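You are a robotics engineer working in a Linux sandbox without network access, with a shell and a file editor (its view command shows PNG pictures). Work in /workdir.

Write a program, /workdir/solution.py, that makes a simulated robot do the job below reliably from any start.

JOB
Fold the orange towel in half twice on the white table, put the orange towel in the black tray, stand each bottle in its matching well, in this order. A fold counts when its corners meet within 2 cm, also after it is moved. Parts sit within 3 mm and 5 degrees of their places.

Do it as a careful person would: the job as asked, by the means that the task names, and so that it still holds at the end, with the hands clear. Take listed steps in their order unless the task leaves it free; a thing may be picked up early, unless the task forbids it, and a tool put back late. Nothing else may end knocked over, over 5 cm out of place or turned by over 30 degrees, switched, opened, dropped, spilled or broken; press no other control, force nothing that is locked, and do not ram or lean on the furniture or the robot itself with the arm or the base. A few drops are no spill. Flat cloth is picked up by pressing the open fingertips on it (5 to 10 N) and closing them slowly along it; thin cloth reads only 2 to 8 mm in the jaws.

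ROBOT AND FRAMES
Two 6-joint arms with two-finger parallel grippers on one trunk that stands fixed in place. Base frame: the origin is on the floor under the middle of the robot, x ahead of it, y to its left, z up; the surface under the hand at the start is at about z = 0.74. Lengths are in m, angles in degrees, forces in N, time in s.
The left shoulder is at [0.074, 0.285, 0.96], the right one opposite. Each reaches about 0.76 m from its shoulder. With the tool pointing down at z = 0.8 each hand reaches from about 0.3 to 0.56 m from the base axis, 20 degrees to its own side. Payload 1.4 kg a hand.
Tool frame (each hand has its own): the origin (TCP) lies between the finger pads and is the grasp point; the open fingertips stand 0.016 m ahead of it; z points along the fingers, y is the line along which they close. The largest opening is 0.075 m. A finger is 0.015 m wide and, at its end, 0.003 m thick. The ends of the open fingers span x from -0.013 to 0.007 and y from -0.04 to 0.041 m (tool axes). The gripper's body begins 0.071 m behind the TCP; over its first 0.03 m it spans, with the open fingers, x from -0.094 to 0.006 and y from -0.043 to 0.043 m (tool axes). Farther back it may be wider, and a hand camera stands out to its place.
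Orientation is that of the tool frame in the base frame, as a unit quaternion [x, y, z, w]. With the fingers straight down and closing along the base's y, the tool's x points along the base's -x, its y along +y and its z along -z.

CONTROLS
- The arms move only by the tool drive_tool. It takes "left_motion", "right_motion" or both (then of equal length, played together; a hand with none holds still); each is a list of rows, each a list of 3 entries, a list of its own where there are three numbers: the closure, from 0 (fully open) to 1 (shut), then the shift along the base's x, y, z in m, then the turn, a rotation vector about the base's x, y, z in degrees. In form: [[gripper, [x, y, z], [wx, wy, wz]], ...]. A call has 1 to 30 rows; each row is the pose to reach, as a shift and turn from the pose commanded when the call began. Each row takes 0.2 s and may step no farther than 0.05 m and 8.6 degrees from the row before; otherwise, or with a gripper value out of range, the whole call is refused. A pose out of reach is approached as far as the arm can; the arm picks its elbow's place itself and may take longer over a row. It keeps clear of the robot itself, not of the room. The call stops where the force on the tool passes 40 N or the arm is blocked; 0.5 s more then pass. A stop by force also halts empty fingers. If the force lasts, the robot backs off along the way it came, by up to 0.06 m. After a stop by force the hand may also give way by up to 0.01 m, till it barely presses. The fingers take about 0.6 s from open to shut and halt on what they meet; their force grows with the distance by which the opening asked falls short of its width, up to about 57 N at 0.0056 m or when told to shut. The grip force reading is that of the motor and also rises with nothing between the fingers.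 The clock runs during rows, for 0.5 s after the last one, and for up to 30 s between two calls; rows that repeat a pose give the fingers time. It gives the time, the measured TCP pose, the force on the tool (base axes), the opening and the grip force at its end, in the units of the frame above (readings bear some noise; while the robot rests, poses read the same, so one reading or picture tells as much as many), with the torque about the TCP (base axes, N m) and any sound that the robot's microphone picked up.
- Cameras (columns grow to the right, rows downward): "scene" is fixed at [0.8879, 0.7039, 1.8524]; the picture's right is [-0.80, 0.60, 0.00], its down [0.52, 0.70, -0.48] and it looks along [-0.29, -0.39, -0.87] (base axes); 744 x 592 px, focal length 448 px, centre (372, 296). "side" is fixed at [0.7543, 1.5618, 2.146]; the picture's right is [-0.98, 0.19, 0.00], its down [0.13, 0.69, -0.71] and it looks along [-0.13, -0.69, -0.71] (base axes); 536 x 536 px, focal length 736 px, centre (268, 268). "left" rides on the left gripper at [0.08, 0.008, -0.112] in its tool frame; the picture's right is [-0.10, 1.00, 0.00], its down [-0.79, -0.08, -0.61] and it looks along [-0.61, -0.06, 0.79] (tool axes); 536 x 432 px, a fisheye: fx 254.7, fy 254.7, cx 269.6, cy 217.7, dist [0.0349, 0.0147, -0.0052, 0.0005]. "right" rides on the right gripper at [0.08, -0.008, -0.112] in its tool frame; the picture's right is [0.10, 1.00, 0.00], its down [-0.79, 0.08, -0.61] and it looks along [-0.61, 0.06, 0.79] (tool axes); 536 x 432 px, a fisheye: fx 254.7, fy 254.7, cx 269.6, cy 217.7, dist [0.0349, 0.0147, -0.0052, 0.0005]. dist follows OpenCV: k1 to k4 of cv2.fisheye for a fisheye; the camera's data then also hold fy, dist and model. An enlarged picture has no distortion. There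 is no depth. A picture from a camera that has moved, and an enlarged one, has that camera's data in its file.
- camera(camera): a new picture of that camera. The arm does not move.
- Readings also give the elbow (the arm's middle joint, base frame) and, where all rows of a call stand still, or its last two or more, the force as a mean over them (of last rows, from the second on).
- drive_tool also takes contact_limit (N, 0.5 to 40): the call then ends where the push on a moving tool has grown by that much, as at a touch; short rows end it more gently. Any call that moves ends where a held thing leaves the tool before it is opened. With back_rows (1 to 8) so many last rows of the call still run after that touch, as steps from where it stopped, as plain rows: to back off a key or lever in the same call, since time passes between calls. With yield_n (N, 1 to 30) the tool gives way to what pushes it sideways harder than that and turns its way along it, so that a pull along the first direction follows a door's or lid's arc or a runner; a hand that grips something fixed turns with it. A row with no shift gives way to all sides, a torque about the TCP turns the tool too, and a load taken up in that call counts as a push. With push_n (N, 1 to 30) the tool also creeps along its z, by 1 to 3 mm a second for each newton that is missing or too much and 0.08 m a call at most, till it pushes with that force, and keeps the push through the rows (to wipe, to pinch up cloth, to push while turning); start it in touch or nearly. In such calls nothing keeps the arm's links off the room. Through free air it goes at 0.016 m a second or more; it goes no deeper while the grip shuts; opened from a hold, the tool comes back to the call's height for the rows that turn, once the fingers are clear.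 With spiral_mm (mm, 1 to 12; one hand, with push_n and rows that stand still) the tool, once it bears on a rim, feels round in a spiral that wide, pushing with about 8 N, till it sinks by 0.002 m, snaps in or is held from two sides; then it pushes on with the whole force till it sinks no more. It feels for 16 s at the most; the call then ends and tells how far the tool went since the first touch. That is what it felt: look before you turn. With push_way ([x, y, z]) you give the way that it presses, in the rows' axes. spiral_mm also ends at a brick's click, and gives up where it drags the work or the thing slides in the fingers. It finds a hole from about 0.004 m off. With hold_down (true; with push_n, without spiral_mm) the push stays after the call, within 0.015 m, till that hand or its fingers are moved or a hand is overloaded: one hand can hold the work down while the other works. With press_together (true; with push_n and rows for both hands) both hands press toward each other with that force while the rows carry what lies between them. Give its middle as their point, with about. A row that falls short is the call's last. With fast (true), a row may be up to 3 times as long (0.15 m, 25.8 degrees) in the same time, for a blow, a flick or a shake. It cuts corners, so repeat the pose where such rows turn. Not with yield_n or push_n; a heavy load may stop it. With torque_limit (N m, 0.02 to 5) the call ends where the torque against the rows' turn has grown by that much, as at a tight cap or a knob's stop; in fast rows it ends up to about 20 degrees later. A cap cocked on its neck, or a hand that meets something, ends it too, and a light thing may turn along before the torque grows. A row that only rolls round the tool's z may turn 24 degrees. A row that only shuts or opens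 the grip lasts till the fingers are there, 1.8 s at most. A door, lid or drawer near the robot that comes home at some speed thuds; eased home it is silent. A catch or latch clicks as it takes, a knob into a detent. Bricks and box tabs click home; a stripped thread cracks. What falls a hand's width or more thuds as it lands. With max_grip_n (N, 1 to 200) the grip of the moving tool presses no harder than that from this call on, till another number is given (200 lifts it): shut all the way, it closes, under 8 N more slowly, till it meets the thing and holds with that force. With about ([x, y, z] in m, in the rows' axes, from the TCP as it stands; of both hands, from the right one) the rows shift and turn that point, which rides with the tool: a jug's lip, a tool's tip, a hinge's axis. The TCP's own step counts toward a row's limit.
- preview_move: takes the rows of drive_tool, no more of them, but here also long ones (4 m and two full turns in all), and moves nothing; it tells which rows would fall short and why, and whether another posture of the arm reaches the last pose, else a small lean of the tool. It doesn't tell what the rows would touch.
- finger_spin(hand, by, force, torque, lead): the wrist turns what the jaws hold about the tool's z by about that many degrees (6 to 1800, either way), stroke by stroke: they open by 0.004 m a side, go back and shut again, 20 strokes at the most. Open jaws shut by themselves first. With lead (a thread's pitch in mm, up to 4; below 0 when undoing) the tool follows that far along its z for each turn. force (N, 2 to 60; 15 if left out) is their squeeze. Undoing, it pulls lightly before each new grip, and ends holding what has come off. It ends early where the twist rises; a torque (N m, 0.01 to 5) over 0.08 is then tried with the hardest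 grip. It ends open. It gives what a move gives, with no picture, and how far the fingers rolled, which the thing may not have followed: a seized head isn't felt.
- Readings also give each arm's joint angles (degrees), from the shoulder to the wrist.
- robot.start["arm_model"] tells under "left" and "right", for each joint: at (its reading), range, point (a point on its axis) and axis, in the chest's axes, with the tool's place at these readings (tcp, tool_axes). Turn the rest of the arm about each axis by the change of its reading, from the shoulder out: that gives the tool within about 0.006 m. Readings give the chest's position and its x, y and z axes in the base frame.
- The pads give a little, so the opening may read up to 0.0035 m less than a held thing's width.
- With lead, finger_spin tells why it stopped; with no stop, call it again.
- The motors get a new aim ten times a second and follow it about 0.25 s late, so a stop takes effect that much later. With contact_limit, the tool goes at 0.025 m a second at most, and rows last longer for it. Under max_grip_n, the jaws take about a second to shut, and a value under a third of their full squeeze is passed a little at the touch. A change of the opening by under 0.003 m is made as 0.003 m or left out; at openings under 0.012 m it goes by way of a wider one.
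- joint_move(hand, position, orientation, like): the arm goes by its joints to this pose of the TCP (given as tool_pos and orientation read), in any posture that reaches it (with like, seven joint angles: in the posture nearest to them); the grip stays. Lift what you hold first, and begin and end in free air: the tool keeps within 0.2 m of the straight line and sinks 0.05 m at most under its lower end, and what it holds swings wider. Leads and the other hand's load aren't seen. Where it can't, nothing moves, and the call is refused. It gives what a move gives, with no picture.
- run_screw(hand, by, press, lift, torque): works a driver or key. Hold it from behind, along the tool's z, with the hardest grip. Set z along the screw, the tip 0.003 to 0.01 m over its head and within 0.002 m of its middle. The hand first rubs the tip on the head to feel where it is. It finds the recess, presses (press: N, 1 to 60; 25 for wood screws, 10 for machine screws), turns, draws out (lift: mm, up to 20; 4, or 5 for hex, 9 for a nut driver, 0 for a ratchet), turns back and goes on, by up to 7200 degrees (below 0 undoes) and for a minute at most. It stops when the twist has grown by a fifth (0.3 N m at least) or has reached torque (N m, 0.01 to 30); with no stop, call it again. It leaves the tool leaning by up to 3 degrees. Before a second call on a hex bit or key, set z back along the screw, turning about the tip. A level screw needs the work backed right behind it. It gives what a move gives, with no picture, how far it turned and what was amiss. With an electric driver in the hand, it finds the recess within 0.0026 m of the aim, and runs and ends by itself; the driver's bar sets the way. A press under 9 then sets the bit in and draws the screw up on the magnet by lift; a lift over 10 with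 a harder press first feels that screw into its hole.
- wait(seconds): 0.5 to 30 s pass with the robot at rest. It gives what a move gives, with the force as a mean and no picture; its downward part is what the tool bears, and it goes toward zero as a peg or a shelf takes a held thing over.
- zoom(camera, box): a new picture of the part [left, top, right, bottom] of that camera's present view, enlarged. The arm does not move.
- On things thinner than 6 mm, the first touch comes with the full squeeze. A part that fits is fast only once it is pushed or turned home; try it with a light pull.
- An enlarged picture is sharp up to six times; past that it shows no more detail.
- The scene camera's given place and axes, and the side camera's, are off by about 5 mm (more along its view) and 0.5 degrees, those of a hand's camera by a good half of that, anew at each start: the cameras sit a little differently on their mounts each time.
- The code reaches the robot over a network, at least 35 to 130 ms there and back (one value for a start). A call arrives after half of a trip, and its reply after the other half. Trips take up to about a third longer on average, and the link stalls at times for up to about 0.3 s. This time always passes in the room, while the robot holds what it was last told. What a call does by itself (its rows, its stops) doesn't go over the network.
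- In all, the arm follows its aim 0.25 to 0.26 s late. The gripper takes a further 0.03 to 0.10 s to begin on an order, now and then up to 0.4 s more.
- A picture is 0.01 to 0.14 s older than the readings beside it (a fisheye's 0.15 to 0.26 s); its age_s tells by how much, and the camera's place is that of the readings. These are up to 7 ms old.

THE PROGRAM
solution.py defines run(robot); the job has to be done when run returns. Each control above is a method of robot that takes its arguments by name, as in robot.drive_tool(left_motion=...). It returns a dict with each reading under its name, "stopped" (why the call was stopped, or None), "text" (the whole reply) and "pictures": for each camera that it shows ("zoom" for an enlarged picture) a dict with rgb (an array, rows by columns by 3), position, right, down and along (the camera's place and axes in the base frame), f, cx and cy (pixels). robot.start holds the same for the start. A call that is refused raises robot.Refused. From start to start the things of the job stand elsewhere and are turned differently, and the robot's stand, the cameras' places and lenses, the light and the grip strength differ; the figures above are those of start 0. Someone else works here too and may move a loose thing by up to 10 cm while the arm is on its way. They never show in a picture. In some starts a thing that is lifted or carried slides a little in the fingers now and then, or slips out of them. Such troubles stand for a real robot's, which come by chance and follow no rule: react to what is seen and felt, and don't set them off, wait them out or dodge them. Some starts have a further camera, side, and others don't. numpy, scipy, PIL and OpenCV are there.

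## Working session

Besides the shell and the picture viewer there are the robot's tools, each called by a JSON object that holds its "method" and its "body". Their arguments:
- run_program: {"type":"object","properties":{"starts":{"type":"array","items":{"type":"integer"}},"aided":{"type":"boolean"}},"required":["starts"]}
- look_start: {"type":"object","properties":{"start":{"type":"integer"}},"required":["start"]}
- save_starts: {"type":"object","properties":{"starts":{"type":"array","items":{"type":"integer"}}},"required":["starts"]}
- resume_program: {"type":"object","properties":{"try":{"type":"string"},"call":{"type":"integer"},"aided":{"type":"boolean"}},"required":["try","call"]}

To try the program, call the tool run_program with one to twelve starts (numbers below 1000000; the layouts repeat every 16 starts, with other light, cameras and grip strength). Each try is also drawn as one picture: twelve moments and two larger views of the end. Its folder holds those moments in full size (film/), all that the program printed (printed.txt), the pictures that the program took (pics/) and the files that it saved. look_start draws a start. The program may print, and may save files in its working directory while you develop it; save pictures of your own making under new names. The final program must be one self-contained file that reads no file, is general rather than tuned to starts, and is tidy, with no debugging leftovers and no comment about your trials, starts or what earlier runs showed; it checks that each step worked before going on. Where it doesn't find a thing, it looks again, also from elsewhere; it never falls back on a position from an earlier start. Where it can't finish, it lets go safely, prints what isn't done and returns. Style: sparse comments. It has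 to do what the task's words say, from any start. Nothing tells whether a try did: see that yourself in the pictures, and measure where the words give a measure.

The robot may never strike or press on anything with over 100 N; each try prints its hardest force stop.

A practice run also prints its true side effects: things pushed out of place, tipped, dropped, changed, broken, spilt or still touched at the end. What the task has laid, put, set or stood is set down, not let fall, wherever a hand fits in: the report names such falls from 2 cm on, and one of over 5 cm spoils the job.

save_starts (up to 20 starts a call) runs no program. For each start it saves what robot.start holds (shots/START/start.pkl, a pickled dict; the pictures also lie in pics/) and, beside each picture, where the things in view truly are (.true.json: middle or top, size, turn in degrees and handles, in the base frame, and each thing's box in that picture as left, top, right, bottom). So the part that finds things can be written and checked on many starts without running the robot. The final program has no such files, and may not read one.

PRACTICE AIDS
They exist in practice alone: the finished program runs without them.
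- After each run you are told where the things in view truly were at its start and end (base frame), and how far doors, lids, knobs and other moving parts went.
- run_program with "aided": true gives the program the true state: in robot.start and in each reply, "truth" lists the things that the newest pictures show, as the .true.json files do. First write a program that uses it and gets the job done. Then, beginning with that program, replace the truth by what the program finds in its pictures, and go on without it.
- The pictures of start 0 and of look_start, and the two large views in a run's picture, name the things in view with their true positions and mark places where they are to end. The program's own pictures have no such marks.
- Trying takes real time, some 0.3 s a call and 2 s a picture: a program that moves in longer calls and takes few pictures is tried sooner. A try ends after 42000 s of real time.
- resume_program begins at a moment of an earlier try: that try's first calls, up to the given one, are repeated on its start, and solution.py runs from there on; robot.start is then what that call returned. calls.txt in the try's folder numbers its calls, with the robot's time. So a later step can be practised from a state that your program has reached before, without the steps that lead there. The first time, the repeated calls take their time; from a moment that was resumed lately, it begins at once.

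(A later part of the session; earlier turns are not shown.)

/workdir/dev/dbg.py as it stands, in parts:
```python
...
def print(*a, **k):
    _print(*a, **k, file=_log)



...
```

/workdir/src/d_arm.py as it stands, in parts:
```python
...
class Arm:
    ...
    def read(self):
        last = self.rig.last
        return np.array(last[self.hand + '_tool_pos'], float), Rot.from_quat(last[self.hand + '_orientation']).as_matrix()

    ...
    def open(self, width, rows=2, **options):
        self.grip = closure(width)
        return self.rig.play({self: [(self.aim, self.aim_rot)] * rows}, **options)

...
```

```bash
cd /workdir && for s in 17 29 20 22 25; do echo == $s; awk '/stage stow/,/stage bottles/' runs/124_start$s/log.txt | grep -v "call \|shape\|hover" | cut -c1-220 | head -50; done
```

```text
== 17
[212 p53] stage stow
[218 p55] oblong (0.1886 0.1896) 0.9441 97.3044
   raw [[427, 217, 769], [439, 226, 755], [432, 223, 745], [421, 225, 743]]
[219 p56] snap ALL 18 (421 225 743) ((11 -2 2) (18 1 12) (6 -8 26))
[221 p56] press [ 0.3  1.4 10.5] (-2.1000 0.9000 12.2000)
[230 p58] oblong (0.1948 0.1982) 0.9243 109.5047
   raw [[660, 143, 768], [672, 134, 755], [668, 139, 745], [666, 151, 743]]
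[231 p59] snap ALL 18 (666 151 743) ((2 -12 2) (6 -17 12) (-6 -8 25))
[233 p59] press [ 2.5 -0.6 14.9] (2.6000 0.7000 7.5000)
[241 p61] oblong (0.1984 0.2011) 0.9070 135.0000
   raw [[558, 75, 768], [557, 60, 754], [559, 66, 745], [570, 73, 743]]
[242 p62] snap ALL 18 (570 73 743) ((-11 -7 2) (-13 -13 11) (-12 2 25))
[244 p62] press [ 0.6 -0.3 15. ] (-7.9000 2.8000 7.3000)
[252 p64] oblong (0.1962 0.1977) 0.9213 91.8017
   raw [[634, 86, 769], [644, 74, 754], [641, 80, 745], [643, 92, 743]]
[253 p65] snap ALL 18 (643 92 743) ((-2 -12 2) (1 -18 11) (-9 -6 26))
[265 p68] touch right floor 0.7439 miss [-3.9 -7.3] False (0.1000 0.1000 2.7000)
[270 p69] touch right floor 0.7430 miss [4.  2.9] False (-2.1000 -1.5000 3.3000)
[275 p70] touch right floor 0.7431 miss [-0.7934 -0.1048] False (-1.5000 -2.2000 4.1000)
[278 p70] shut right [5.7 3.7 3.5] (-1.1000 -2.3000 0.3000)
[279 p70] held right 0.0091
   raw [[612, 77, 766], [614, 64, 753], [614, 72, 746], [620, 83, 743]]
[280 p71] snap ALL 20 (620 83 743) ((-6 -11 3) (-6 -19 10) (-8 -6 23))
   raw [[575, -87, 770], [530, -24, 772], [524, -24, 773], [480, 12, 772]]
[282 p72] snap (575 -87 770) (-45 63 2) (480 12 772) (44 -36 1)
   raw [[509, -229, 747], [465, -154, 746], [441, -137, 747], [436, -108, 747]]
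[284 p73] snap (465 -154 746) (44 -75 1) (441 -137 747) (-5 29 0)
   raw [[514, -224, 747], [465, -154, 746], [441, -137, 747], [436, -108, 747]]
[287 p74] snap (465 -154 746) (49 -70 1) (441 -137 747) (-5 29 0)
[288 p74] stage settle
   raw [[509, -228, 747], [460, -161, 746], [436, -143, 746], [431, -114, 747]]
[294 p77] snap (460 -161 746) (49 -67 1) (436 -143 746) (-5 29 1)
[294 p77] stowed [-103.3 -116. ] [114.3  96. ] 0.2650 0.8399
[294 p77] stage bottles
== 29
[288 p66] stage stow
[294 p68] oblong (0.1887 0.1903) 0.9482 98.2859
   raw [[478, 178, 760], [490, 187, 750], [483, 180, 747], [470, 186, 743]]
[295 p69] snap ALL 20 (470 186 743) ((13 -6 4) (20 1 7) (8 -8 17))
[297 p69] press [-0.8  0.4 13. ] (-0.1000 0.4000 8.0000)
[306 p71] oblong (0.1895 0.1979) 0.9216 123.9061
   raw [[725, 115, 760], [737, 108, 751], [728, 112, 747], [728, 127, 743]]
[307 p72] snap ALL 21 (728 127 743) ((0 -15 4) (9 -19 8) (-3 -12 17))
[309 p72] press [10.  -1.9 24.2] (-0.5000 0.3000 6.7000)
[317 p74] oblong (0.1900 0.2131) 0.8855 94.8425
   raw [[703, 63, 760], [711, 51, 751], [705, 59, 747], [712, 72, 743]]
[318 p75] snap ALL 21 (712 72 743) ((-7 -13 4) (-1 -21 8) (-9 -9 17))
[320 p75] press [14.  -3.4 28.9] (-3.1000 1.1000 7.5000)
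[328 p77] oblong (0.1895 0.2123) 0.8918 66.3041
   raw [[660, 35, 761], [664, 21, 751], [663, 31, 747], [675, 40, 743]]
[329 p78] snap ALL 22 (675 40 743) ((-12 -9 4) (-11 -19 8) (-15 -5 18))
[331 p78] press [ 5.  -2.4 21.2] (-5.1000 1.8000 4.8000)
[339 p80] oblong (0.1892 0.2047) 0.9086 89.0919
   raw [[674, 30, 761], [683, 20, 750], [678, 28, 747], [686, 41, 743]]
[340 p81] snap ALL 21 (686 41 743) ((-8 -13 4) (-3 -21 7) (-12 -11 18))
[352 p84] touch right floor 0.7489 miss [-10.5 -12.7] False (-1.7000 -1.7000 3.6000)
[357 p85] touch right floor 0.7457 miss [9.8 6.7] False (-0.2000 -0.2000 3.4000)
[362 p86] touch right floor 0.7458 miss [-2.3 -2.1] False (-2.3000 -1.4000 2.1000)
[367 p87] touch right floor 0.7456 miss [2.2 2.7] False (-0.1000 0.3000 4.2000)
[369 p87] shut right [1.8 0.6 2.1] (-2.6000 -2.2000 4.1000)
[370 p87] held right 0.0077
   raw [[658, 22, 759], [656, 10, 749], [656, 22, 746], [667, 34, 743]]
[371 p88] snap ALL 26 (667 34 743) ((-11 -12 3) (-11 -24 6) (-9 -12 16))
   raw [[636, -134, 768], [602, -84, 773], [600, -88, 778], [612, -83, 784]]
[373 p89] snap ALL 60 (636 -134 768) ((-34 50 5) (-36 46 10) (-24 51 16))
   raw [[571, -286, 747], [538, -219, 747], [536, -224, 752], [556, -234, 758]]
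[375 p90] snap ALL 75 (571 -286 747) ((-33 67 0) (-35 62 5) (-15 52 11))
   raw [[573, -284, 747], [538, -219, 747], [537, -223, 752], [557, -232, 758]]
[378 p91] snap ALL 74 (573 -284 747) ((-35 65 0) (-36 61 5) (-16 52 11))
[379 p91] stage settle
   raw [[574, -284, 747], [537, -221, 747], [536, -226, 752], [557, -234, 758]]
[385 p94] snap ALL 73 (574 -284 747) ((-37 63 0) (-38 58 5) (-17 50 11))
[385 p94] stowed [-103.4 -119. ] [126.1  97.2] 0.2845 0.8604
[385 p94] stage bottles
== 20
[444 p93] stage stow
[450 p95] oblong (0.1859 0.1901) 0.9304 99.3189
   raw [[477, 194, 752], [490, 177, 748], [479, 190, 746], [476, 192, 765]]
[451 p96] snap ALL 21 (479 190 746) ((11 -13 2) (-2 4 6) (-3 2 19))
[453 p96] press [ 0.4  1.  10. ] (1.0000 0.3000 6.8000)
[462 p98] oblong (0.1931 0.1970) 0.8920 126.7370
   raw [[730, 125, 752], [721, 105, 748], [727, 122, 747], [728, 125, 766]]
[463 p99] snap ALL 22 (727 122 747) ((-6 -17 1) (3 3 5) (1 3 19))
[465 p99] press [11.3 -0.1 19.1] (-4.1000 1.1000 6.2000)
[473 p101] oblong (0.1882 0.2114) 0.8704 97.5055
   raw [[712, 67, 752], [694, 55, 748], [708, 66, 747], [708, 68, 766]]
[474 p102] snap ALL 22 (708 66 747) ((-14 -11 1) (4 1 5) (0 2 19))
[476 p102] press [10.4  1.4 22.3] (-0.5000 0.2000 7.3000)
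[484 p104] oblong (0.1899 0.2033) 0.8777 63.7740
   raw [[664, 29, 752], [644, 28, 748], [661, 30, 747], [661, 32, 766]]
[485 p105] snap ALL 20 (661 30 747) ((-17 -2 1) (3 -1 5) (0 2 19))
[487 p105] press [ 7.2 -1.7 15.8] (0.7000 -1.2000 5.8000)
[495 p107] oblong (0.1947 0.2024) 0.8879 90.0000
   raw [[698, 33, 752], [680, 22, 748], [694, 32, 746], [694, 34, 765]]
[496 p108] snap ALL 21 (694 32 746) ((-14 -10 2) (4 1 6) (0 2 19))
[508 p111] touch right floor 0.7467 miss [-4.3 -3.8] False (-2.9000 -2.2000 5.3000)
[513 p112] touch right floor 0.7467 miss [-1.1032 -0.4446] False (1.1000 0.1000 4.2000)
[515 p112] shut right [4.4 3.4 2.6] (4.5000 2.7000 1.0000)
[516 p112] held right 0.0092
   raw [[667, 19, 753], [647, 14, 748], [664, 22, 746], [667, 22, 767]]
[517 p113] snap ALL 22 (664 22 746) ((-17 -8 2) (3 -3 7) (3 0 21))
   raw [[627, -151, 778], [610, -153, 776], [630, -130, 777], [632, -149, 795]]
[519 p114] snap ALL 30 (610 -153 776) ((20 23 1) (17 2 2) (22 4 19))
   raw [[558, -304, 752], [540, -300, 750], [564, -284, 750], [562, -302, 766]]
[521 p115] snap ALL 29 (540 -300 750) ((24 16 0) (18 -4 2) (22 -2 16))
   raw [[564, -301, 750], [546, -299, 750], [569, -282, 750], [569, -299, 767]]
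[524 p116] snap ALL 29 (564 -301 750) ((-18 2 0) (5 19 0) (5 2 17))
[525 p116] stage settle
   raw [[564, -303, 750], [545, -301, 750], [568, -283, 750], [569, -301, 767]]
[531 p119] snap ALL 29 (564 -303 750) ((-19 2 0) (4 20 0) (5 2 17))
[531 p119] stowed [ -89.  -105.5] [116.5  87.9] 0.2739 0.8789
[531 p119] stage bottles
== 22
[366 p79] stage stow
[369 p80] oblong (0.1886 0.1901) 0.9513 96.6613
   raw [[439, 239, 754], [440, 244, 748], [434, 244, 743], [434, 240, 764]]
[370 p81] snap ALL 7 (434 244 743) ((6 0 5) (5 -5 11) (0 -4 21))
[372 p81] press [-0.3 -1.5 11.9] (-0.5000 0.7000 10.3000)
[381 p83] oblong (0.1871 0.1955) 0.9442 111.4318
   raw [[678, 132, 754], [683, 132, 748], [682, 138, 743], [676, 138, 764]]
[382 p84] snap ALL 9 (682 138 743) ((1 -6 5) (-4 -6 11) (-6 0 21))
[384 p84] press [ 1.4  0.  16.2] (1.3000 0.4000 7.1000)
[392 p86] oblong (0.1891 0.1945) 0.9249 45.5483
   raw [[570, 59, 754], [573, 54, 748], [578, 58, 743], [573, 63, 764]]
[393 p87] snap ALL 9 (578 58 743) ((-5 -4 5) (-8 1 11) (-5 5 21))
[395 p87] press [ 1.7 -1.1 15.5] (-3.6000 1.7000 6.3000)
[403 p89] oblong (0.1871 0.1947) 0.9406 90.0000
   raw [[642, 78, 754], [647, 77, 748], [649, 82, 743], [642, 85, 764]]
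[404 p90] snap ALL 9 (649 82 743) ((-2 -5 5) (-7 -4 11) (-7 3 21))
[416 p93] touch right floor 0.7451 miss [-2.4 -5.8] False (-0.6000 -1.3000 5.2000)
[421 p94] touch right floor 0.7453 miss [0.8678 0.8023] False (0.3000 0.1000 5.0000)
[423 p94] shut right [1.6 3.  2.5] (-3.0000 -2.3000 4.3000)
[424 p94] held right 0.0064
   raw [[618, 65, 756], [626, 66, 749], [632, 73, 744], [624, 75, 766]]
[425 p95] snap ALL 16 (632 73 744) ((-6 -7 5) (-14 -8 12) (-8 2 22))
   raw [[580, -111, 781], [586, -107, 775], [588, -96, 769], [587, -100, 793]]
[427 p96] snap ALL 17 (588 -96 769) ((-2 -11 6) (-8 -15 12) (-1 -4 24))
   raw [[508, -248, 758], [516, -245, 753], [519, -233, 748], [515, -239, 770]]
[429 p97] snap ALL 19 (519 -233 748) ((-3 -12 5) (-11 -15 10) (-4 -6 22))
   raw [[518, -244, 757], [525, -241, 752], [527, -229, 748], [524, -235, 769]]
[432 p98] snap ALL 17 (527 -229 748) ((-2 -12 4) (-9 -15 9) (-3 -6 21))
[433 p98] stage settle
   raw [[519, -244, 757], [526, -241, 752], [528, -229, 748], [525, -235, 769]]
[439 p101] snap ALL 17 (528 -229 748) ((-2 -12 4) (-9 -15 9) (-3 -6 21))
[439 p101] stowed [-90.7 -99. ] [109.8  98.2] 0.2661 0.8899
[439 p101] stage bottles
== 25
[299 p69] stage stow
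[305 p71] oblong (0.1859 0.1893) 0.9496 99.3306
   raw [[485, 203, 755], [486, 204, 749], [481, 203, 743], [478, 205, 763]]
[306 p72] snap ALL 8 (481 203 743) ((5 1 6) (4 0 12) (-3 2 20))
[308 p72] press [-0.6 -0.2 10.4] (-1.0000 0.9000 6.4000)
[317 p74] oblong (0.1911 0.1922) 0.9616 124.9245
   raw [[729, 118, 755], [730, 117, 749], [727, 121, 743], [726, 127, 764]]
[318 p75] snap ALL 11 (727 121 743) ((3 -4 6) (2 -3 12) (-1 6 21))
[320 p75] press [ 5.9 -2.4 18.6] (-5.7000 1.6000 6.3000)
[328 p77] oblong (0.1885 0.2030) 0.9274 97.1756
   raw [[704, 62, 755], [705, 61, 749], [704, 66, 743], [705, 71, 763]]
[329 p78] snap ALL 10 (704 66 743) ((1 -5 6) (0 -4 12) (1 5 20))
[331 p78] press [ 7.1 -2.  22.2] (2.6000 -1.3000 5.5000)
[339 p80] oblong (0.1917 0.1977) 0.9213 60.6420
   raw [[650, 26, 755], [650, 24, 749], [652, 29, 743], [653, 33, 763]]
[340 p81] snap ALL 9 (652 29 743) ((-2 -5 6) (-2 -3 12) (1 4 20))
[342 p81] press [ 7.2 -3.1 18.7] (2.0000 -0.3000 4.6000)
[350 p83] oblong (0.1903 0.1991) 0.9369 88.7464
   raw [[689, 22, 755], [690, 20, 749], [689, 26, 743], [689, 31, 763]]
[351 p84] snap ALL 11 (689 26 743) ((1 -6 6) (0 -4 12) (0 5 20))
[363 p87] touch right floor 0.7526 miss [-3.5 -4.5] False (-3.6000 -2.0000 6.7000)
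[368 p88] touch right floor 0.7530 miss [ 1.3306 -0.154 ] False (0.7000 -0.5000 5.0000)
[370 p88] shut right [1.3 4.5 1.9] (-1.5000 -1.1000 3.4000)
[371 p88] held right 0.0064
   raw [[669, 13, 755], [670, 12, 749], [671, 18, 743], [674, 24, 764]]
[372 p89] snap ALL 13 (671 18 743) ((-1 -6 6) (-2 -5 12) (3 6 21))
   raw [[636, -138, 781], [635, -137, 775], [633, -128, 769], [641, -125, 791]]
[374 p90] snap ALL 14 (633 -128 769) ((2 -9 6) (3 -10 12) (8 3 22))
   raw [[573, -282, 758], [569, -282, 753], [567, -272, 747], [574, -271, 771]]
[376 p91] snap ALL 12 (567 -272 747) ((2 -10 6) (6 -10 11) (7 1 24))
   raw [[576, -281, 758], [572, -281, 753], [570, -271, 747], [578, -270, 767]]
[379 p92] snap ALL 13 (570 -271 747) ((2 -10 6) (6 -10 11) (8 1 20))
[380 p92] stage settle
   raw [[577, -280, 758], [573, -281, 753], [571, -271, 747], [578, -269, 767]]
[386 p95] snap ALL 13 (571 -271 747) ((2 -10 6) (6 -9 11) (7 2 20))
[386 p95] stowed [-100.1  -99.5] [118.6 113.5] 0.2910 0.8955
[386 p95] stage bottles
```

```bash
cd /workdir && for s in 20 28 29 22 30; do echo == $s; awk '/stage fold1/,/stage take2/' runs/124_start$s/log.txt | grep -v "shape\|hover\|raw\|touch\|held" | cut -c1-200 | head -50; done
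```

```text
== 20
[326 p61] stage fold1
[342 p64] shut right [10.1  8.8  5.1] (-0.6000 -0.9000 4.4000)
[353 p66] shut left [ 7.4 -0.1  1.9] (0.3000 1.2000 7.3000)
[354 p66] insets (0.0273 0.0214) 0.3548 79.0267 (24.1275 -1.1040)
[355 p67] snap (673 77 749) (-298 60 16) (735 429 743) (-303 42 16)
[358 p68] snap (491 30 749) (-178 5 199) (508 382 743) (-178 -8 194)
[361 p69] lower right [0.4916 0.0293] (([0.5036 0.0333] 1.0000))
[363 p70] lower left [0.4916 0.3863] (([0.4959 0.3879] 1.0000))
[363 p70] edge 0.3547 91.2447
[367 p71] lower right [ 0.2663 -0.9196] [ 2.4  1.3 -4.4]
[369 p72] lower left [-0.3  1.6] [-2.2 -1.8  0.5]
[370 p72] tips (([-56.7  16.1  16.9] 0.0044 -15 24) ([-52.9 -31.7  15.5] 0.0058 -19 -1))
[371 p73] snap (493 32 749) (-53 -9 11) (507 382 743) (-56 -14 13)
[374 p74] snap (488 27 748) (-13 -8 7) (507 382 743) (-6 -19 22)
[376 p74] stage fold_along
[382 p76] oblong (0.1860 0.3674) 0.9332 86.9978
[383 p77] snap (489 27 748) (-14 -9 5) (506 382 743) (2 -20 14)
[385 p77] press [-1.2  0.2  3. ] (0.8000 0.8000 5.6000)
[393 p79] oblong (0.1850 0.3663) 0.9342 90.6117
[394 p80] snap (364 208 743) (19 2 13) (707 210 748) (10 -14 4)
[394 p80] stage take2
== 28
[329 p60] stage fold1
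[345 p63] shut right [10.4 14.3  6.3] (0.6000 1.0000 3.9000)
[366 p67] shut left [9.2 1.8 2.2] (0.6000 0.4000 7.5000)
[367 p67] insets (0.0294 0.0208) 0.3561 86.9000 (27.7522 -1.3573)
[368 p68] snap (690 91 749) (-301 52 14) (722 447 747) (-301 28 21)
[371 p69] snap (510 121 749) (-187 32 187) (533 472 747) (-171 6 198)
[374 p70] lower right [0.4946 0.148 ] (([0.5089 0.1453] 1.0000))
[376 p71] lower left [0.4946 0.505 ] (([0.4945 0.4999] 1.0000))
[376 p71] edge 0.3549 92.3392
[380 p72] lower right None [ 0.6 -0.1 -3.6]
[382 p73] lower left [8.9 4.8] [-0.5 -1.8 -1.9]
[383 p73] tips (([-53.9  18.6  19. ] 0.0046 -9 28) ([-52.9 -31.6  13.5] 0.0046 -16 -1))
[384 p74] snap (518 126 749) (-67 1 2) (529 474 747) (-53 -17 13)
[387 p75] snap (513 121 750) (-20 -2 9) (529 475 745) (-8 -18 20)
[389 p75] stage fold_along
[395 p77] oblong (0.1801 0.3686) 0.9525 90.7733
[396 p78] snap (518 123 750) (-18 -4 2) (529 474 744) (-2 -18 15)
[398 p78] press [2.1 0.2 5. ] (1.7000 -0.5000 5.4000)
[406 p80] oblong (0.1815 0.3715) 0.9413 88.9752
[407 p81] snap (386 315 744) (17 -4 15) (727 291 749) (6 -18 3)
[407 p81] stage take2
== 29
[155 p31] stage fold1
[181 p36] shut right [12.8 12.7  3.5] (-2.1000 -1.8000 3.5000)
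[197 p39] shut left [10.7  0.7  1.8] (-0.6000 -0.6000 6.5000)
[198 p39] insets (0.0277 0.0222) 0.3711 95.8639 (36.1644 -1.5362)
[199 p40] snap (762 123 744) (-313 -30 6) (725 479 743) (-305 -42 19)
[202 p41] snap (491 30 744) (-183 9 184) (508 381 743) (-178 -7 196)
[205 p42] lower right [0.5005 0.0298] (([0.5012 0.0298] 1.0000))
[207 p43] lower left [0.5005 0.3868] (([0.5015 0.3861] 1.0000))
[207 p43] edge 0.3563 89.9459
[211 p44] lower right [ 2.7 -4.5] [ 0.1 -0.5  1.5]
[213 p45] lower left [1.7 0.7] [ 0.8365 -1.1969 -0.6212]
[214 p45] tips (([-53.6  16.7  15.2] 0.0037 -18 36) ([-55.1 -30.6  17.4] 0.0050 -18 -2))
[215 p46] snap (494 30 744) (-77 -9 9) (508 382 743) (-56 -16 17)
[218 p47] snap (491 27 744) (-10 -11 1) (506 382 743) (6 -18 16)
[220 p47] stage fold_along
[226 p49] oblong (0.1836 0.3734) 0.9317 85.8332
[227 p50] snap (493 27 744) (-12 -12 3) (506 382 743) (7 -18 15)
[229 p50] press [-0.9  0.4  6.2] (-1.1000 -0.3000 7.4000)
[237 p52] oblong (0.1830 0.3665) 0.9230 90.7593
[238 p53] snap (360 212 743) (18 6 15) (696 219 744) (12 -10 2)
[238 p53] stage take2
== 22
[242 p46] stage fold1
[258 p49] shut right [9.8 7.3 4.4] (0.7000 0.0000 4.7000)
[269 p51] shut left [10.4  0.3  1.7] (-1.0000 -0.6000 6.7000)
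[270 p51] insets (0.0257 0.0217) 0.3515 88.6717 (15.6304 -1.1808)
[271 p52] snap (701 101 747) (-307 1 20) (692 460 743) (-303 -21 30)
[274 p53] snap (433 78 747) (-168 7 203) (443 433 743) (-172 -11 207)
[277 p54] lower right [0.4317 0.0732] (([0.4311 0.0774] 1.0000))
[279 p55] lower left [0.4317 0.4302] (([0.4282 0.4291] 1.0000))
[279 p55] edge 0.3518 90.4627
[283 p56] lower right [1.7 1.5] [-0.9 -2.2  0.5]
[285 p57] lower left [0.9 2.1] [-2.8 -0.   0. ]
[286 p57] tips (([-54.4  12.3  15.5] 0.0042 -19 16) ([-53.6 -28.7  14.2] 0.0042 -27 -1))
[287 p58] snap (433 78 747) (-50 -8 12) (443 433 743) (-51 -14 21)
[290 p59] snap (433 75 744) (-3 -5 15) (442 432 743) (-5 -16 16)
[292 p59] stage fold_along
[298 p61] oblong (0.1834 0.3681) 0.9533 88.3601
[299 p62] snap (433 74 744) (0 -5 9) (442 432 743) (-2 -15 12)
[301 p62] press [ 0.3 -0.5  5.2] (-1.5000 0.8000 10.1000)
[310 p64] oblong (0.1794 0.3629) 0.9560 91.5047
[311 p65] snap (367 259 743) (14 -2 11) (713 270 744) (5 0 10)
[311 p65] stage take2
== 30
[97 p22] stage fold1
[113 p25] shut right [7.6 7.5 5.9] (-1.2000 -1.7000 3.2000)
[124 p27] shut left [ 9.9 -2.7  2.8] (0.4000 -1.2000 6.1000)
[125 p27] insets (0.0258 0.0234) 0.3539 89.8013 (35.7988 -0.6989)
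[126 p28] snap (680 135 748) (-290 21 11) (700 493 743) (-306 -3 21)
[129 p29] snap (482 122 749) (-161 22 185) (510 476 743) (-173 1 198)
[132 p30] lower right [0.5075 0.1354] (([0.5012 0.1319] 1.0000))
[134 p31] lower left [0.5075 0.4924] (([0.5069 0.4865] 1.0000))
[134 p31] edge 0.3547 89.0760
[138 p32] lower right None [-0.3 -2.  -2.6]
[140 p33] lower left [0.7 2.6] [-1.1 -0.7 -2.4]
[141 p33] tips (([-52.4  15.7  15. ] 0.0053 -14 36) ([-52.3 -30.   14.2] 0.0042 -15 -1))
[142 p34] snap (485 123 749) (-58 2 1) (509 477 743) (-54 -11 16)
[145 p35] snap (485 118 749) (1 -1 8) (506 475 744) (-2 -12 10)
[147 p35] stage fold_along
[153 p37] oblong (0.1797 0.3658) 0.9673 88.4515
[154 p38] snap (489 120 748) (2 -1 6) (506 475 744) (-2 -12 10)
[156 p38] press [ 0.5 -0.4  3.5] (-1.5000 0.2000 4.4000)
[164 p40] oblong (0.1802 0.3640) 0.9487 90.3206
[165 p41] snap (359 315 744) (11 -3 10) (708 308 747) (2 1 8)
[165 p41] stage take2
```

```bash
cd /workdir && cat > dev/f1.py <<'E'
# f1.py RUNS: fold-1 results with the hold's data
import sys,glob,re
import numpy as np
num=lambda s:[float(x) for x in re.findall(r'-?\d+\.?\d*',s)]
for r in sys.argv[1:]:
  for d in sorted(glob.glob(f'/workdir/runs/{r}_start*'),key=lambda d:int(d.split('start')[-1])):
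    try: L=open(d+'/log.txt').read().split('\n')
    except: continue
    for i,l in enumerate(L):
        if 'stage fold1' in l:
            seg=[]
            for x in L[i+1:]:
                if 'stage take2' in x or 'stage fold1' in x: break
                seg.append(x)
            g=lambda k:[x.split(k)[1] for x in seg if k in x]
            ob=[j for j,x in enumerate(seg) if '] oblong' in x]
            if not ob or not g('] insets'): continue
            s=next((x for x in seg[ob[0]:] if '] snap' in x),None)
            if not s: continue
            v=num(s.split('snap')[1]); ins=num(g('] insets')[0]); sh=num(g('shut right')[-1])[:3]; sl=num(g('shut left')[-1])[:3]
            tp=num(g('] tips')[0]); ti=next(j for j,x in enumerate(seg) if '] tips' in x)
            b=num(next(x for x in seg[ti:] if '] snap' in x).split('snap')[1])
            print(d.split('/')[-1].replace('_start',':').ljust(7),'tilt %3.0f %3.0f'%(ins[4],ins[5]),'ins %.0f %.0f'%(ins[0]*1e3,ins[1]*1e3),'shut %3.0f %3.0f'%tuple(sh[:2]),'w %.1f %.1f'%(tp[3]*1e3,tp[9]*1e3),'| held %4.0f %4.0f %3.0f  %4.0f %4.0f %3.0f'%(*b[3:6],*b[9:12]),'| R %4.0f %4.0f %3.0f  L %4.0f %4.0f %3.0f'%(*v[3:6],*v[9:12]),'z',v[2],v[8],'head %.1f'%np.degrees(np.arctan2(v[7]-v[1],v[6]-v[0])),'seen %.1f'%num(g('] edge')[-1])[1], 'N' if 'None' in ''.join(g('lower right')) else '')
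E
python3 dev/f1.py 107 108 109 110 111 112 113 114 124
```

```text
110:1   tilt   8  -1 ins 25 21 shut   4   5 w 3.8 4.3 | held  -56   -3   9   -48  -10  21 | R  -20   -5   7  L    1  -10  11 z 743.0 743.0 head 94.5 seen 95.5 
110:2   tilt  28  -1 ins 27 22 shut   5  10 w 4.3 5.4 | held  -57   -3  14   -62  -15   7 | R   -1   -1  12  L    0   -8   6 z 745.0 747.0 head 88.4 seen 91.4 
110:3   tilt  20  -1 ins 26 22 shut   8   8 w 4.0 4.2 | held  -51   -3  11   -53  -11  18 | R   -7   -2   8  L   -5  -12  11 z 747.0 744.0 head 86.3 seen 91.1 
110:4   tilt  28  -1 ins 27 21 shut   8   8 w 4.5 5.3 | held  -54    0  12   -57  -28  22 | R   -6   -3   7  L    3  -15   9 z 748.0 743.0 head 88.4 seen 90.4 
110:7   tilt  20  -1 ins 26 21 shut  10   8 w 5.3 4.3 | held  -57    1   4   -50  -10  16 | R    3   -3  10  L    2  -14  11 z 747.0 744.0 head 87.8 seen 89.3 
110:9   tilt   3  -1 ins 23 23 shut   6   3 w 5.5 4.6 | held  -59   -7  13   -45  -14  19 | R   -8  -10  11  L    4  -13  15 z 743.0 743.0 head 92.8 seen 91.2 
110:10  tilt  24  -1 ins 26 22 shut   6   8 w 4.6 3.8 | held  -58    5   9   -75  -13  12 | R    2   -7  11  L    3  -10   4 z 743.0 744.0 head 91.3 seen 92.1 
110:11  tilt  28  -1 ins 27 22 shut   8  10 w 4.6 4.5 | held  -59   12   6   -54   -8  15 | R    1   -2  10  L   -4   -7  11 z 746.0 744.0 head 82.7 seen 88.5 
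110:12  tilt  28  -1 ins 27 22 shut   8  10 w 4.6 4.3 | held  -53    3  18   -53   -9  20 | R    1    3  13  L   -3  -14  14 z 743.0 743.0 head 86.5 seen 90.8 
110:14  tilt  36   0 ins 27 21 shut  10  10 w 5.3 4.0 | held  -54    4   1   -55  -12  13 | R   10    3  11  L   -3   -9  11 z 746.0 744.0 head 88.1 seen 90.5 N
110:15  tilt  20  -1 ins 26 21 shut   4   9 w 4.7 6.1 | held   55   -3   3   -54  -11  17 | R   -3   -2   6  L   -1  -10  12 z 750.0 743.0 head 87.7 seen 90.8 
124:16  tilt  15  -2 ins 25 22 shut   7   7 w 6.4 11.2 | held  -52   -4  26   -53  -10  13 | R    6    7   0  L    3  -13  11 z 743.0 743.0 head 90.6 seen 91.7 
124:17  tilt  11  -1 ins 24 22 shut   6   5 w 6.1 4.2 | held  -49   -1  27   -45  -13  17 | R   -2   -8   3  L    8  -14  12 z 743.0 743.0 head 90.8 seen 89.5 
124:19  tilt   2  -1 ins 25 23 shut   9   7 w 4.2 4.6 | held  -61   -6   9   -55  -13  19 | R   -4   -6   6  L    3  -17  17 z 749.0 743.0 head 89.5 seen 91.3 
124:20  tilt  24  -1 ins 27 21 shut  10   9 w 4.4 5.8 | held  -53   -9  11   -56  -14  13 | R  -14   -9   5  L    2  -20  14 z 748.0 743.0 head 87.3 seen 91.2 
124:21  tilt  -1  -1 ins 23 24 shut   3   2 w 4.6 4.3 | held  -52   -9   6   -69   -2   9 | R    1   -4  11  L    3   -8   9 z 747.0 743.0 head 90.2 seen 91.3 
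124:21  tilt  15  -1 ins 25 23 shut   6   7 w 5.6 6.2 | held  -56    5  15   -52  -16   9 | R   -1   -5   6  L    9  -11   8 z 743.0 747.0 head 90.5 seen 91.3 
124:22  tilt  16  -1 ins 26 22 shut  10   7 w 4.2 4.2 | held  -50   -8  12   -51  -14  21 | R    0   -5   9  L   -2  -15  12 z 744.0 743.0 head 88.6 seen 90.5 
124:24  tilt  24  -1 ins 27 21 shut   7  12 w 4.6 4.4 | held  -52   -9  10   -53  -10  17 | R   -3   -2   9  L   -3   -9   9 z 750.0 743.0 head 92.9 seen 92.5 
124:25  tilt  16  -1 ins 25 22 shut   8   5 w 4.6 4.6 | held  -50  -10  20   -49  -13  19 | R   -3   -5  17  L    1  -14  12 z 743.0 743.0 head 88.9 seen 90.0 
124:28  tilt  28  -1 ins 29 21 shut  10  14 w 4.6 4.6 | held  -67    1   2   -53  -17  13 | R  -18   -4   2  L   -2  -18  15 z 750.0 744.0 head 88.2 seen 92.3 N
124:29  tilt  36  -2 ins 28 22 shut  13  13 w 3.7 5.0 | held  -77   -9   9   -56  -16  17 | R  -12  -12   3  L    7  -18  15 z 744.0 743.0 head 87.9 seen 89.9 
124:30  tilt  36  -1 ins 26 23 shut   8   8 w 5.3 4.2 | held  -58    2   1   -54  -11  16 | R    2   -1   6  L   -2  -12  10 z 748.0 744.0 head 87.3 seen 89.1 N
124:31  tilt  20  -1 ins 26 21 shut   8   8 w 4.8 4.6 | held  -51   -3   5   -51  -16  19 | R   -5   -2   8  L    1  -14  10 z 747.0 744.0 head 93.3 seen 92.6 
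```

```bash
cd /workdir && cat dev/p.py; python3 dev/p.py 3 520 124:20 73 74 77 124:28 74 75 78 124:29 46 47 50
```

```text
# p.py cols width RUN:START n n a-b ... : montage of pictures by ordinal
exec(open('/workdir/dev/off.py').read())
ims=[]
for a in sys.argv[3:]:
    if ':' in a: P,name=pics(a),a; continue
    r=[int(v) for v in a.split('-')]
    for n in range(r[0],min(r[-1]+1,len(P))):
        im=np.ascontiguousarray(cv2.imread(P[n])[...,::-1]); w=int(sys.argv[2])
        im=cv2.resize(im,(w,im.shape[0]*w//im.shape[1]),interpolation=cv2.INTER_AREA)
        cv2.putText(im,f'{name} p{n}',(3,14),0,.5,(0,255,255),1); ims.append(im)
save(ims,int(sys.argv[1]))
```

View /tmp/m.png

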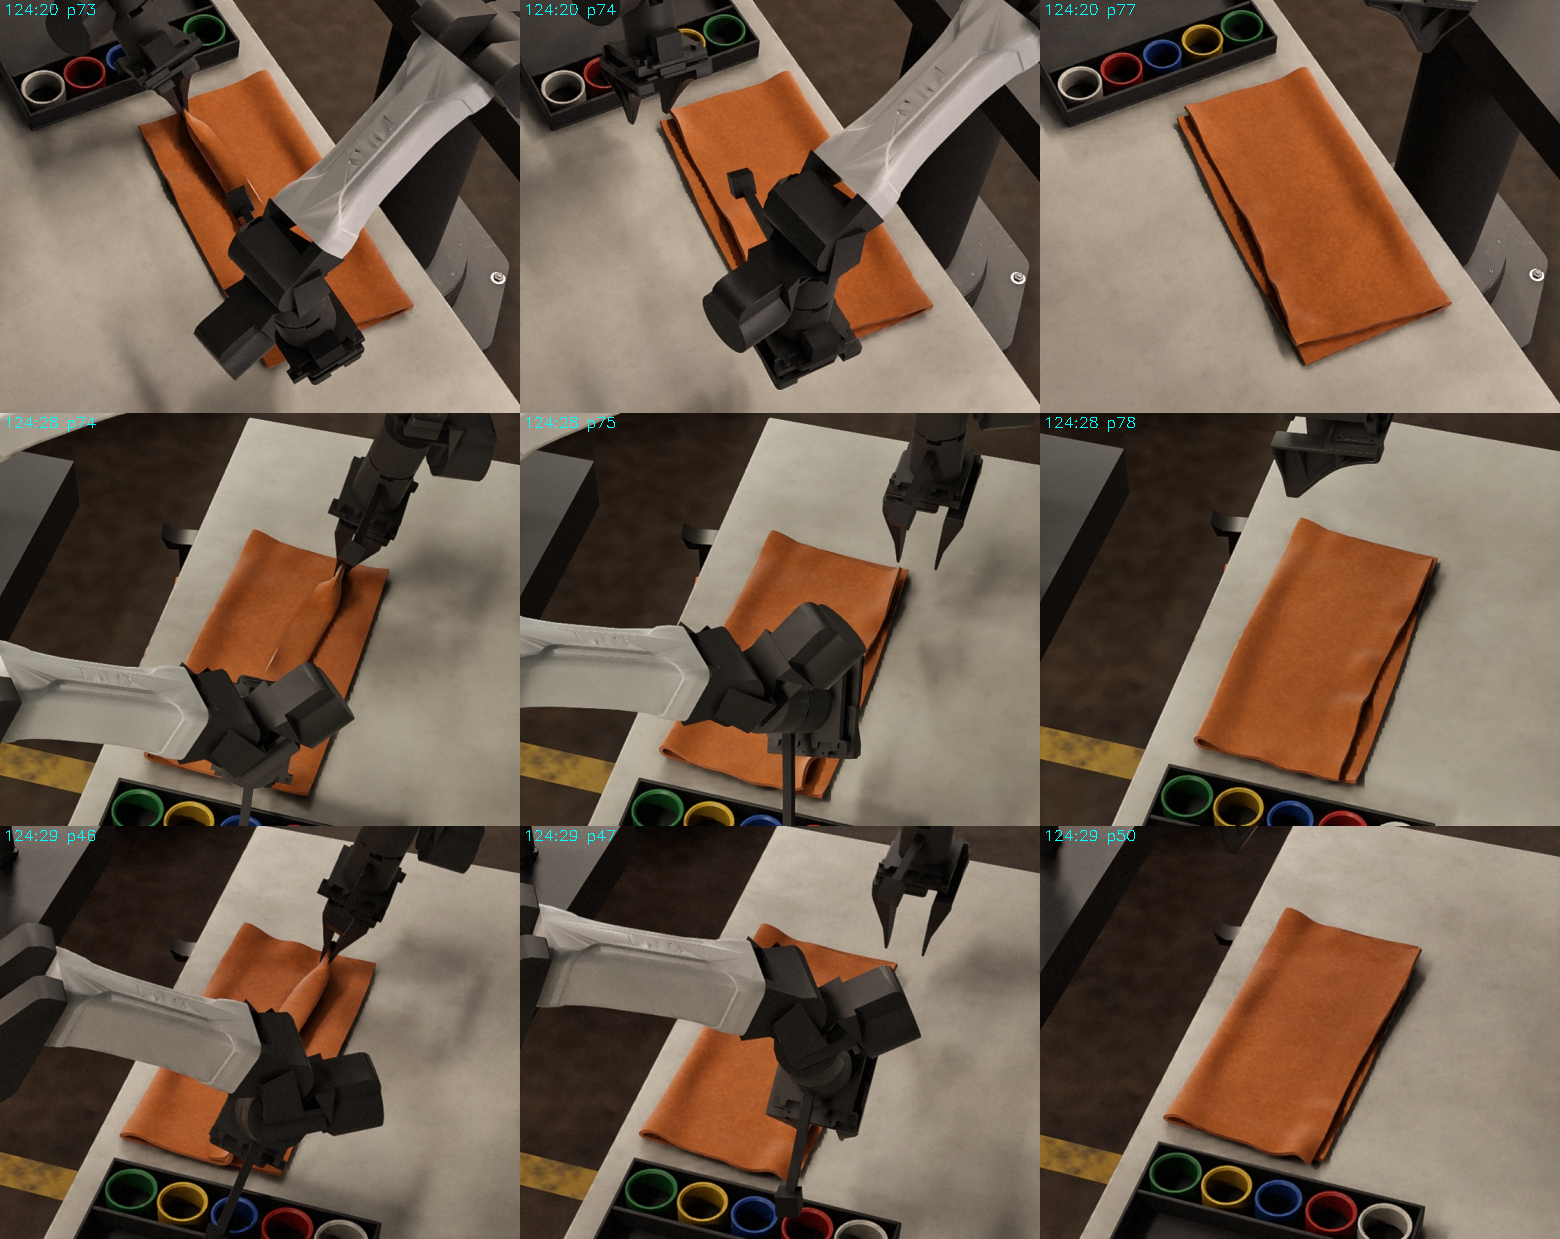

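```bash
cd /workdir && cat dev/off.py; cat src/c_*.py | head -120
```

```text
import sys,json,glob,os,pickle,time
exec(''.join(open(f).read() for f in sorted(glob.glob('/workdir/src/[a-h]*.py'))))
np.set_printoptions(precision=4,suppress=True,linewidth=200)
def pic_of(f):
    j=json.load(open(f[:-4]+'.json')); j['rgb']=cv2.imread(f)[...,::-1]; return j
def tool_of(pic,hand):
    s=1 if hand=='right' else -1
    r,a=unit([0.10*s,1.0,0]),unit([-0.61,0.06*s,0.79]); a=unit(a-r*(a@r)); M=np.array([r,np.cross(a,r),a]).T
    R=np.array([pic['right'],pic['down'],pic['along']]).T@M.T
    return np.array(pic['position'])-R@[.08,-.008*s,-.112],R
def load(f,hand='right',width=.075):
    if not os.path.exists(os.path.dirname(f)+f'/000_{hand}.png'):
        import shutil; [shutil.copy(g,os.path.dirname(f)) for g in glob.glob(sorted(glob.glob('/workdir/runs/*_start'+f.split('_start')[-1].split('/')[0]+f'/pics/000_{hand}.png'))[0][:-4]+'.*')]
    p=pic_of(f); v=View(p,balance(pic_of(os.path.dirname(f)+f'/000_{hand}.png')['rgb'])); v.raw=np.ascontiguousarray(p['rgb'])
    v.tcp,v.R=tool_of(p,hand)
    if 'hide_hand' in globals(): hide_hand(v,v.tcp,v.R,width)
    return v
def draw(v,lines,im=None,col=(0,255,255),k=1):
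    im=cv2.resize(v.raw,None,fx=k,fy=k,interpolation=cv2.INTER_CUBIC) if im is None else im
    for p,s in lines: cv2.polylines(im,[(((v.project(p)+.5)*k-.5)*8).astype(np.int32)],False,col,1,cv2.LINE_AA,3)
    return im
def save(ims,cols,w=None,out='/tmp/m.png'):
    w=w or ims[0].shape[1]; ims=[cv2.resize(i,(w,int(i.shape[0]*w/i.shape[1])),interpolation=cv2.INTER_AREA) for i in ims]
    h=max(i.shape[0] for i in ims); ims=[np.pad(i,((0,h-i.shape[0]),(0,0),(0,0))) for i in ims]
    ims+=[ims[0]*0]*(-len(ims)%cols)
    cv2.imwrite(out,np.vstack([np.hstack(ims[k:k+cols]) for k in range(0,len(ims),cols)])[...,::-1])
def pics(d):
    d=d if '/' in d else glob.glob(f'/workdir/runs/{d.replace(":","_start")}')[0]
    P=sorted([f for f in glob.glob(d+'/pics/*.png') if '/000_' not in f],key=lambda f:int(os.path.basename(f).split('_')[0]))
    import re; n=int(re.findall(r'^\[\d+ p(\d+)\]',open(d+'/log.txt').read(),re.M)[-1]) if os.path.exists(d+'/log.txt') else len(P)
    return [None]+P[max(0,len(P)-n):]
LOG=lambda *a: None
def calibrated(f,s,hand='right',width=.075):
    """A saved picture as a View in the calibrated frame."""
    v=load(f,hand,width); arms,tray=pickle.load(open(f'/workdir/dev/starts/{s}_cal.pkl','rb')); st=pickle.load(open(f'/workdir/dev/starts/{s}.pkl','rb'))
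    k=Kinematics(st['arm_model'][hand],np.array([0,0,.96])); p,R=k.offset_pose(v.tcp,v.R,arms[hand][0])
    v.pos,v.rot,v.tcp,v.R=p+R@((v.pos-v.tcp)@v.R+arms[hand][1]),R@v.R.T@v.rot,p,R
    v.tray=Tray(tray['middle'],0); vars(v.tray).update(tray)
    return v
SIZES = {'green': (0.021, 0.09), 'yellow': (0.020, 0.10), 'blue': (0.018, 0.10), 'red': (0.020, 0.11), 'white': (0.021, 0.11)}
CAP_RADIUS, CAP_HEIGHT, NECK = 0.0127, 0.022, 0.034
TRAY_HALF, RIM, WELL_DEPTH = np.array([0.14, 0.155]), 0.03, 0.026
WELL_PITCH, WELL_ROW, BAY, BAY_HALF = 0.0536, 0.119, -0.033, np.array([0.134, 0.116])
SIDE = 0.357


def hide_hand(view, pos, rot, width):
    for side in (1, -1):
        view.hide(pos + ((FINGER + [0, width / 2, 0]) * [1, side, 1]) @ rot.T, 0.03)
    view.hide(pos + np.array([[0.006, y, z] for y in (-0.055, 0.055) for z in (-0.058, -0.08, -0.11, -0.14)]) @ rot.T)


def hide_plate(view):
    for y in np.arange(-PLATE[1], PLATE[1], 0.04):
        strip = np.array([[x, y + dy, PLATE[2]] for x in np.linspace(0, PLATE[0], 9) for dy in (0, 0.04)])
        strip = strip[unit(strip - view.pos) @ view.rot[:, 2] > 0.2]
        if len(strip) > 2:
            view.hide(strip, 0.005)


def box_rim(half, count=6):
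    ends = half * np.array([[1, 1], [-1, 1], [-1, -1], [1, -1], [1, 1]])
    return np.concatenate([np.linspace(a, b, count, endpoint=False) for a, b in zip(ends, ends[1:])])


class Table:
    """The table's top, as it extends round the place where the tray was first seen."""

    def __init__(self, tray):
        self.low, self.high = tray.middle[:2] - [0.175, 0.405], tray.middle[:2] + [0.535, 0.785]

    def holds(self, points, border=0.0):
        return ((points[..., :2] > self.low + border) & (points[..., :2] < self.high - border)).all(-1)


class Tray:
    """The tray: its middle at the height of the rim, its turn and the colours of its wells."""

    def __init__(self, middle, yaw, colours=None):
        self.middle, self.rot, self.colours = middle, turn(UP, yaw), colours

    @classmethod
    def find(cls, view, colours=None):
        """Finds the whole tray in a picture, leaning by as much as the camera is out of true."""
        black = view.tint('black')
        rings = cv2.GaussianBlur(1 - black, (0, 0), 2)
        wells = np.array([[(i - 2) * WELL_PITCH + x, WELL_ROW + y, 0] for i in range(5) for x, y in 0.022 * way(np.arange(0, 360, 90))])
        best = (0.0, None, None)
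        for yaw, rise in itertools.product(range(-15, 16, 5), (-0.03, 0, 0.03)):
            rot, places = turn(UP, yaw), at(lattice((0.18, -0.36), (0.64, 0.16), 0.009), TABLE + RIM + rise)
            score = view.match([(1, black, at(box_rim(TRAY_HALF - 0.008), 0) @ rot.T), (0.7, rings, wells @ rot.T),
                                (-1, black, at(box_rim(TRAY_HALF + 0.016), -RIM / 2) @ rot.T)], places)
            best = max(best, (score.max(), places.reshape(-1, 3)[score.argmax()], yaw), key=lambda b: b[0])
        if best[0] < 0.6:
            return None
        tray = cls(best[1], best[2], colours)
        for spread in (0.02, 0.015, 0.008):
            tray.refine(view, tray.sides(view), spread, 0.04)
        if colours is None:
            circles = [tray.circle(i, 0.023, 0, np.arange(0, 360, 15)) for i in range(5)]
            tints = {name: view.sample(view.tint(name), circles).mean(1) for name in SIZES}
            tray.colours = max(itertools.permutations(SIZES), key=lambda order: sum(tints[n][i] for i, n in enumerate(order)))
            if min(tints[n][i] for i, n in enumerate(tray.colours)) < 0.2:
                return None
        whole = tray.refine(view, tray.sides(view) + tray.rings(), 0.004, 0.02) > 0.7
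        return tray if whole or colours and tray.refine(view, tray.sides(view), 0.002, 0.01) > 0.75 else None

    def place(self, x, y, z=0.0):
        return self.middle + self.rot @ [x, y, z]

    def well(self, colour):
        return self.place((self.colours.index(colour) - 2) * WELL_PITCH, WELL_ROW)

    def circle(self, i, radius, z, angles):
        return self.place((i - 2) * WELL_PITCH, WELL_ROW) + at(radius * way(angles), z) @ self.rot.T

    def rings(self):
        angles, lines = np.linspace(0, 360, 25), []
        for name in SIZES:
            i, radius = self.colours.index(name), SIZES[name][0]
            lines += [(self.circle(i, radius + 0.0053, 0, angles), 1), (self.circle(i, radius + 0.001, -0.002, -angles), 1)]
        return lines

    def sides(self, view):
        ends = box_rim(TRAY_HALF, 1)
        eye = (view.pos - self.middle) @ self.rot[:, :2]
        return [(self.middle + at(np.linspace(a, b, 25)[1:-1], -RIM * ((eye - a) @ (a + b) > 0)) @ self.rot.T, -1)
                for a, b in zip(ends, np.roll(ends, -1, 0))]

    def shift_to(self, view, reach, seated):
        """Moves the tray to where the picture best shows the colours of its wells, or the bottles that stand in them."""
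        shifts, angles = at(lattice((-reach, -reach), (reach, reach), 0.002), 0).reshape(-1, 3), np.arange(0, 360, 30)
        parts = [(weight, image, bottle.foot + points[0]) for bottle in seated
                 for weight, image, points in bottle.pattern(view, bottle.foot[None], UP, WELL_DEPTH)]
        for name in set(SIZES) - {bottle.colour for bottle in seated}:
            i, tint, radius = self.colours.index(name), view.tint(name), SIZES[name][0]
            parts += [(1, tint, self.circle(i, radius + 0.003, 0, angles)), (-0.5, tint, self.circle(i, radius + 0.012, 0.01, angles))]
        self.middle = self.middle + shifts[(view.match(parts, shifts) - 2 * np.linalg.norm(shifts, axis=1)).argmax()]

    def refine(self, view, lines, spread, lean):
        """Fits some of the tray's lines to the picture and gives the share of them that was found."""
        if not lines:
            return 0.0
        pivot = np.concatenate([points for points, _ in lines]).mean(0)
        moved = lambda p, x: (p - pivot) @ cv2.Rodrigues(x[3:])[0].T + pivot + x[:3]
        x, found = view.fit(lambda x: [(moved(p, x), sign) for p, sign in lines], [spread] * 3 + [lean, lean, max(lean, 0.02)])
        if found > 0.5:
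            self.middle, self.rot = moved(self.middle, x), cv2.Rodrigues(x[3:])[0] @ self.rot
        return found

    def hide_wells(self, view):
        """Marks what the side with the wells may cover."""
        for x in np.arange(-TRAY_HALF[0], TRAY_HALF[0] - 0.01, 0.02):
            view.hide(np.array([self.place(x + dx, y) for dx in (0, 0.02) for y in (WELL_ROW, TRAY_HALF[1])]), 0.01)
        return view

    def gap(self, points):
        """Level distance of points from the tray, below zero within it."""
        return (np.abs((at(points, 0) - self.middle) @ self.rot[:, :2]) - TRAY_HALF).max(-1)
```

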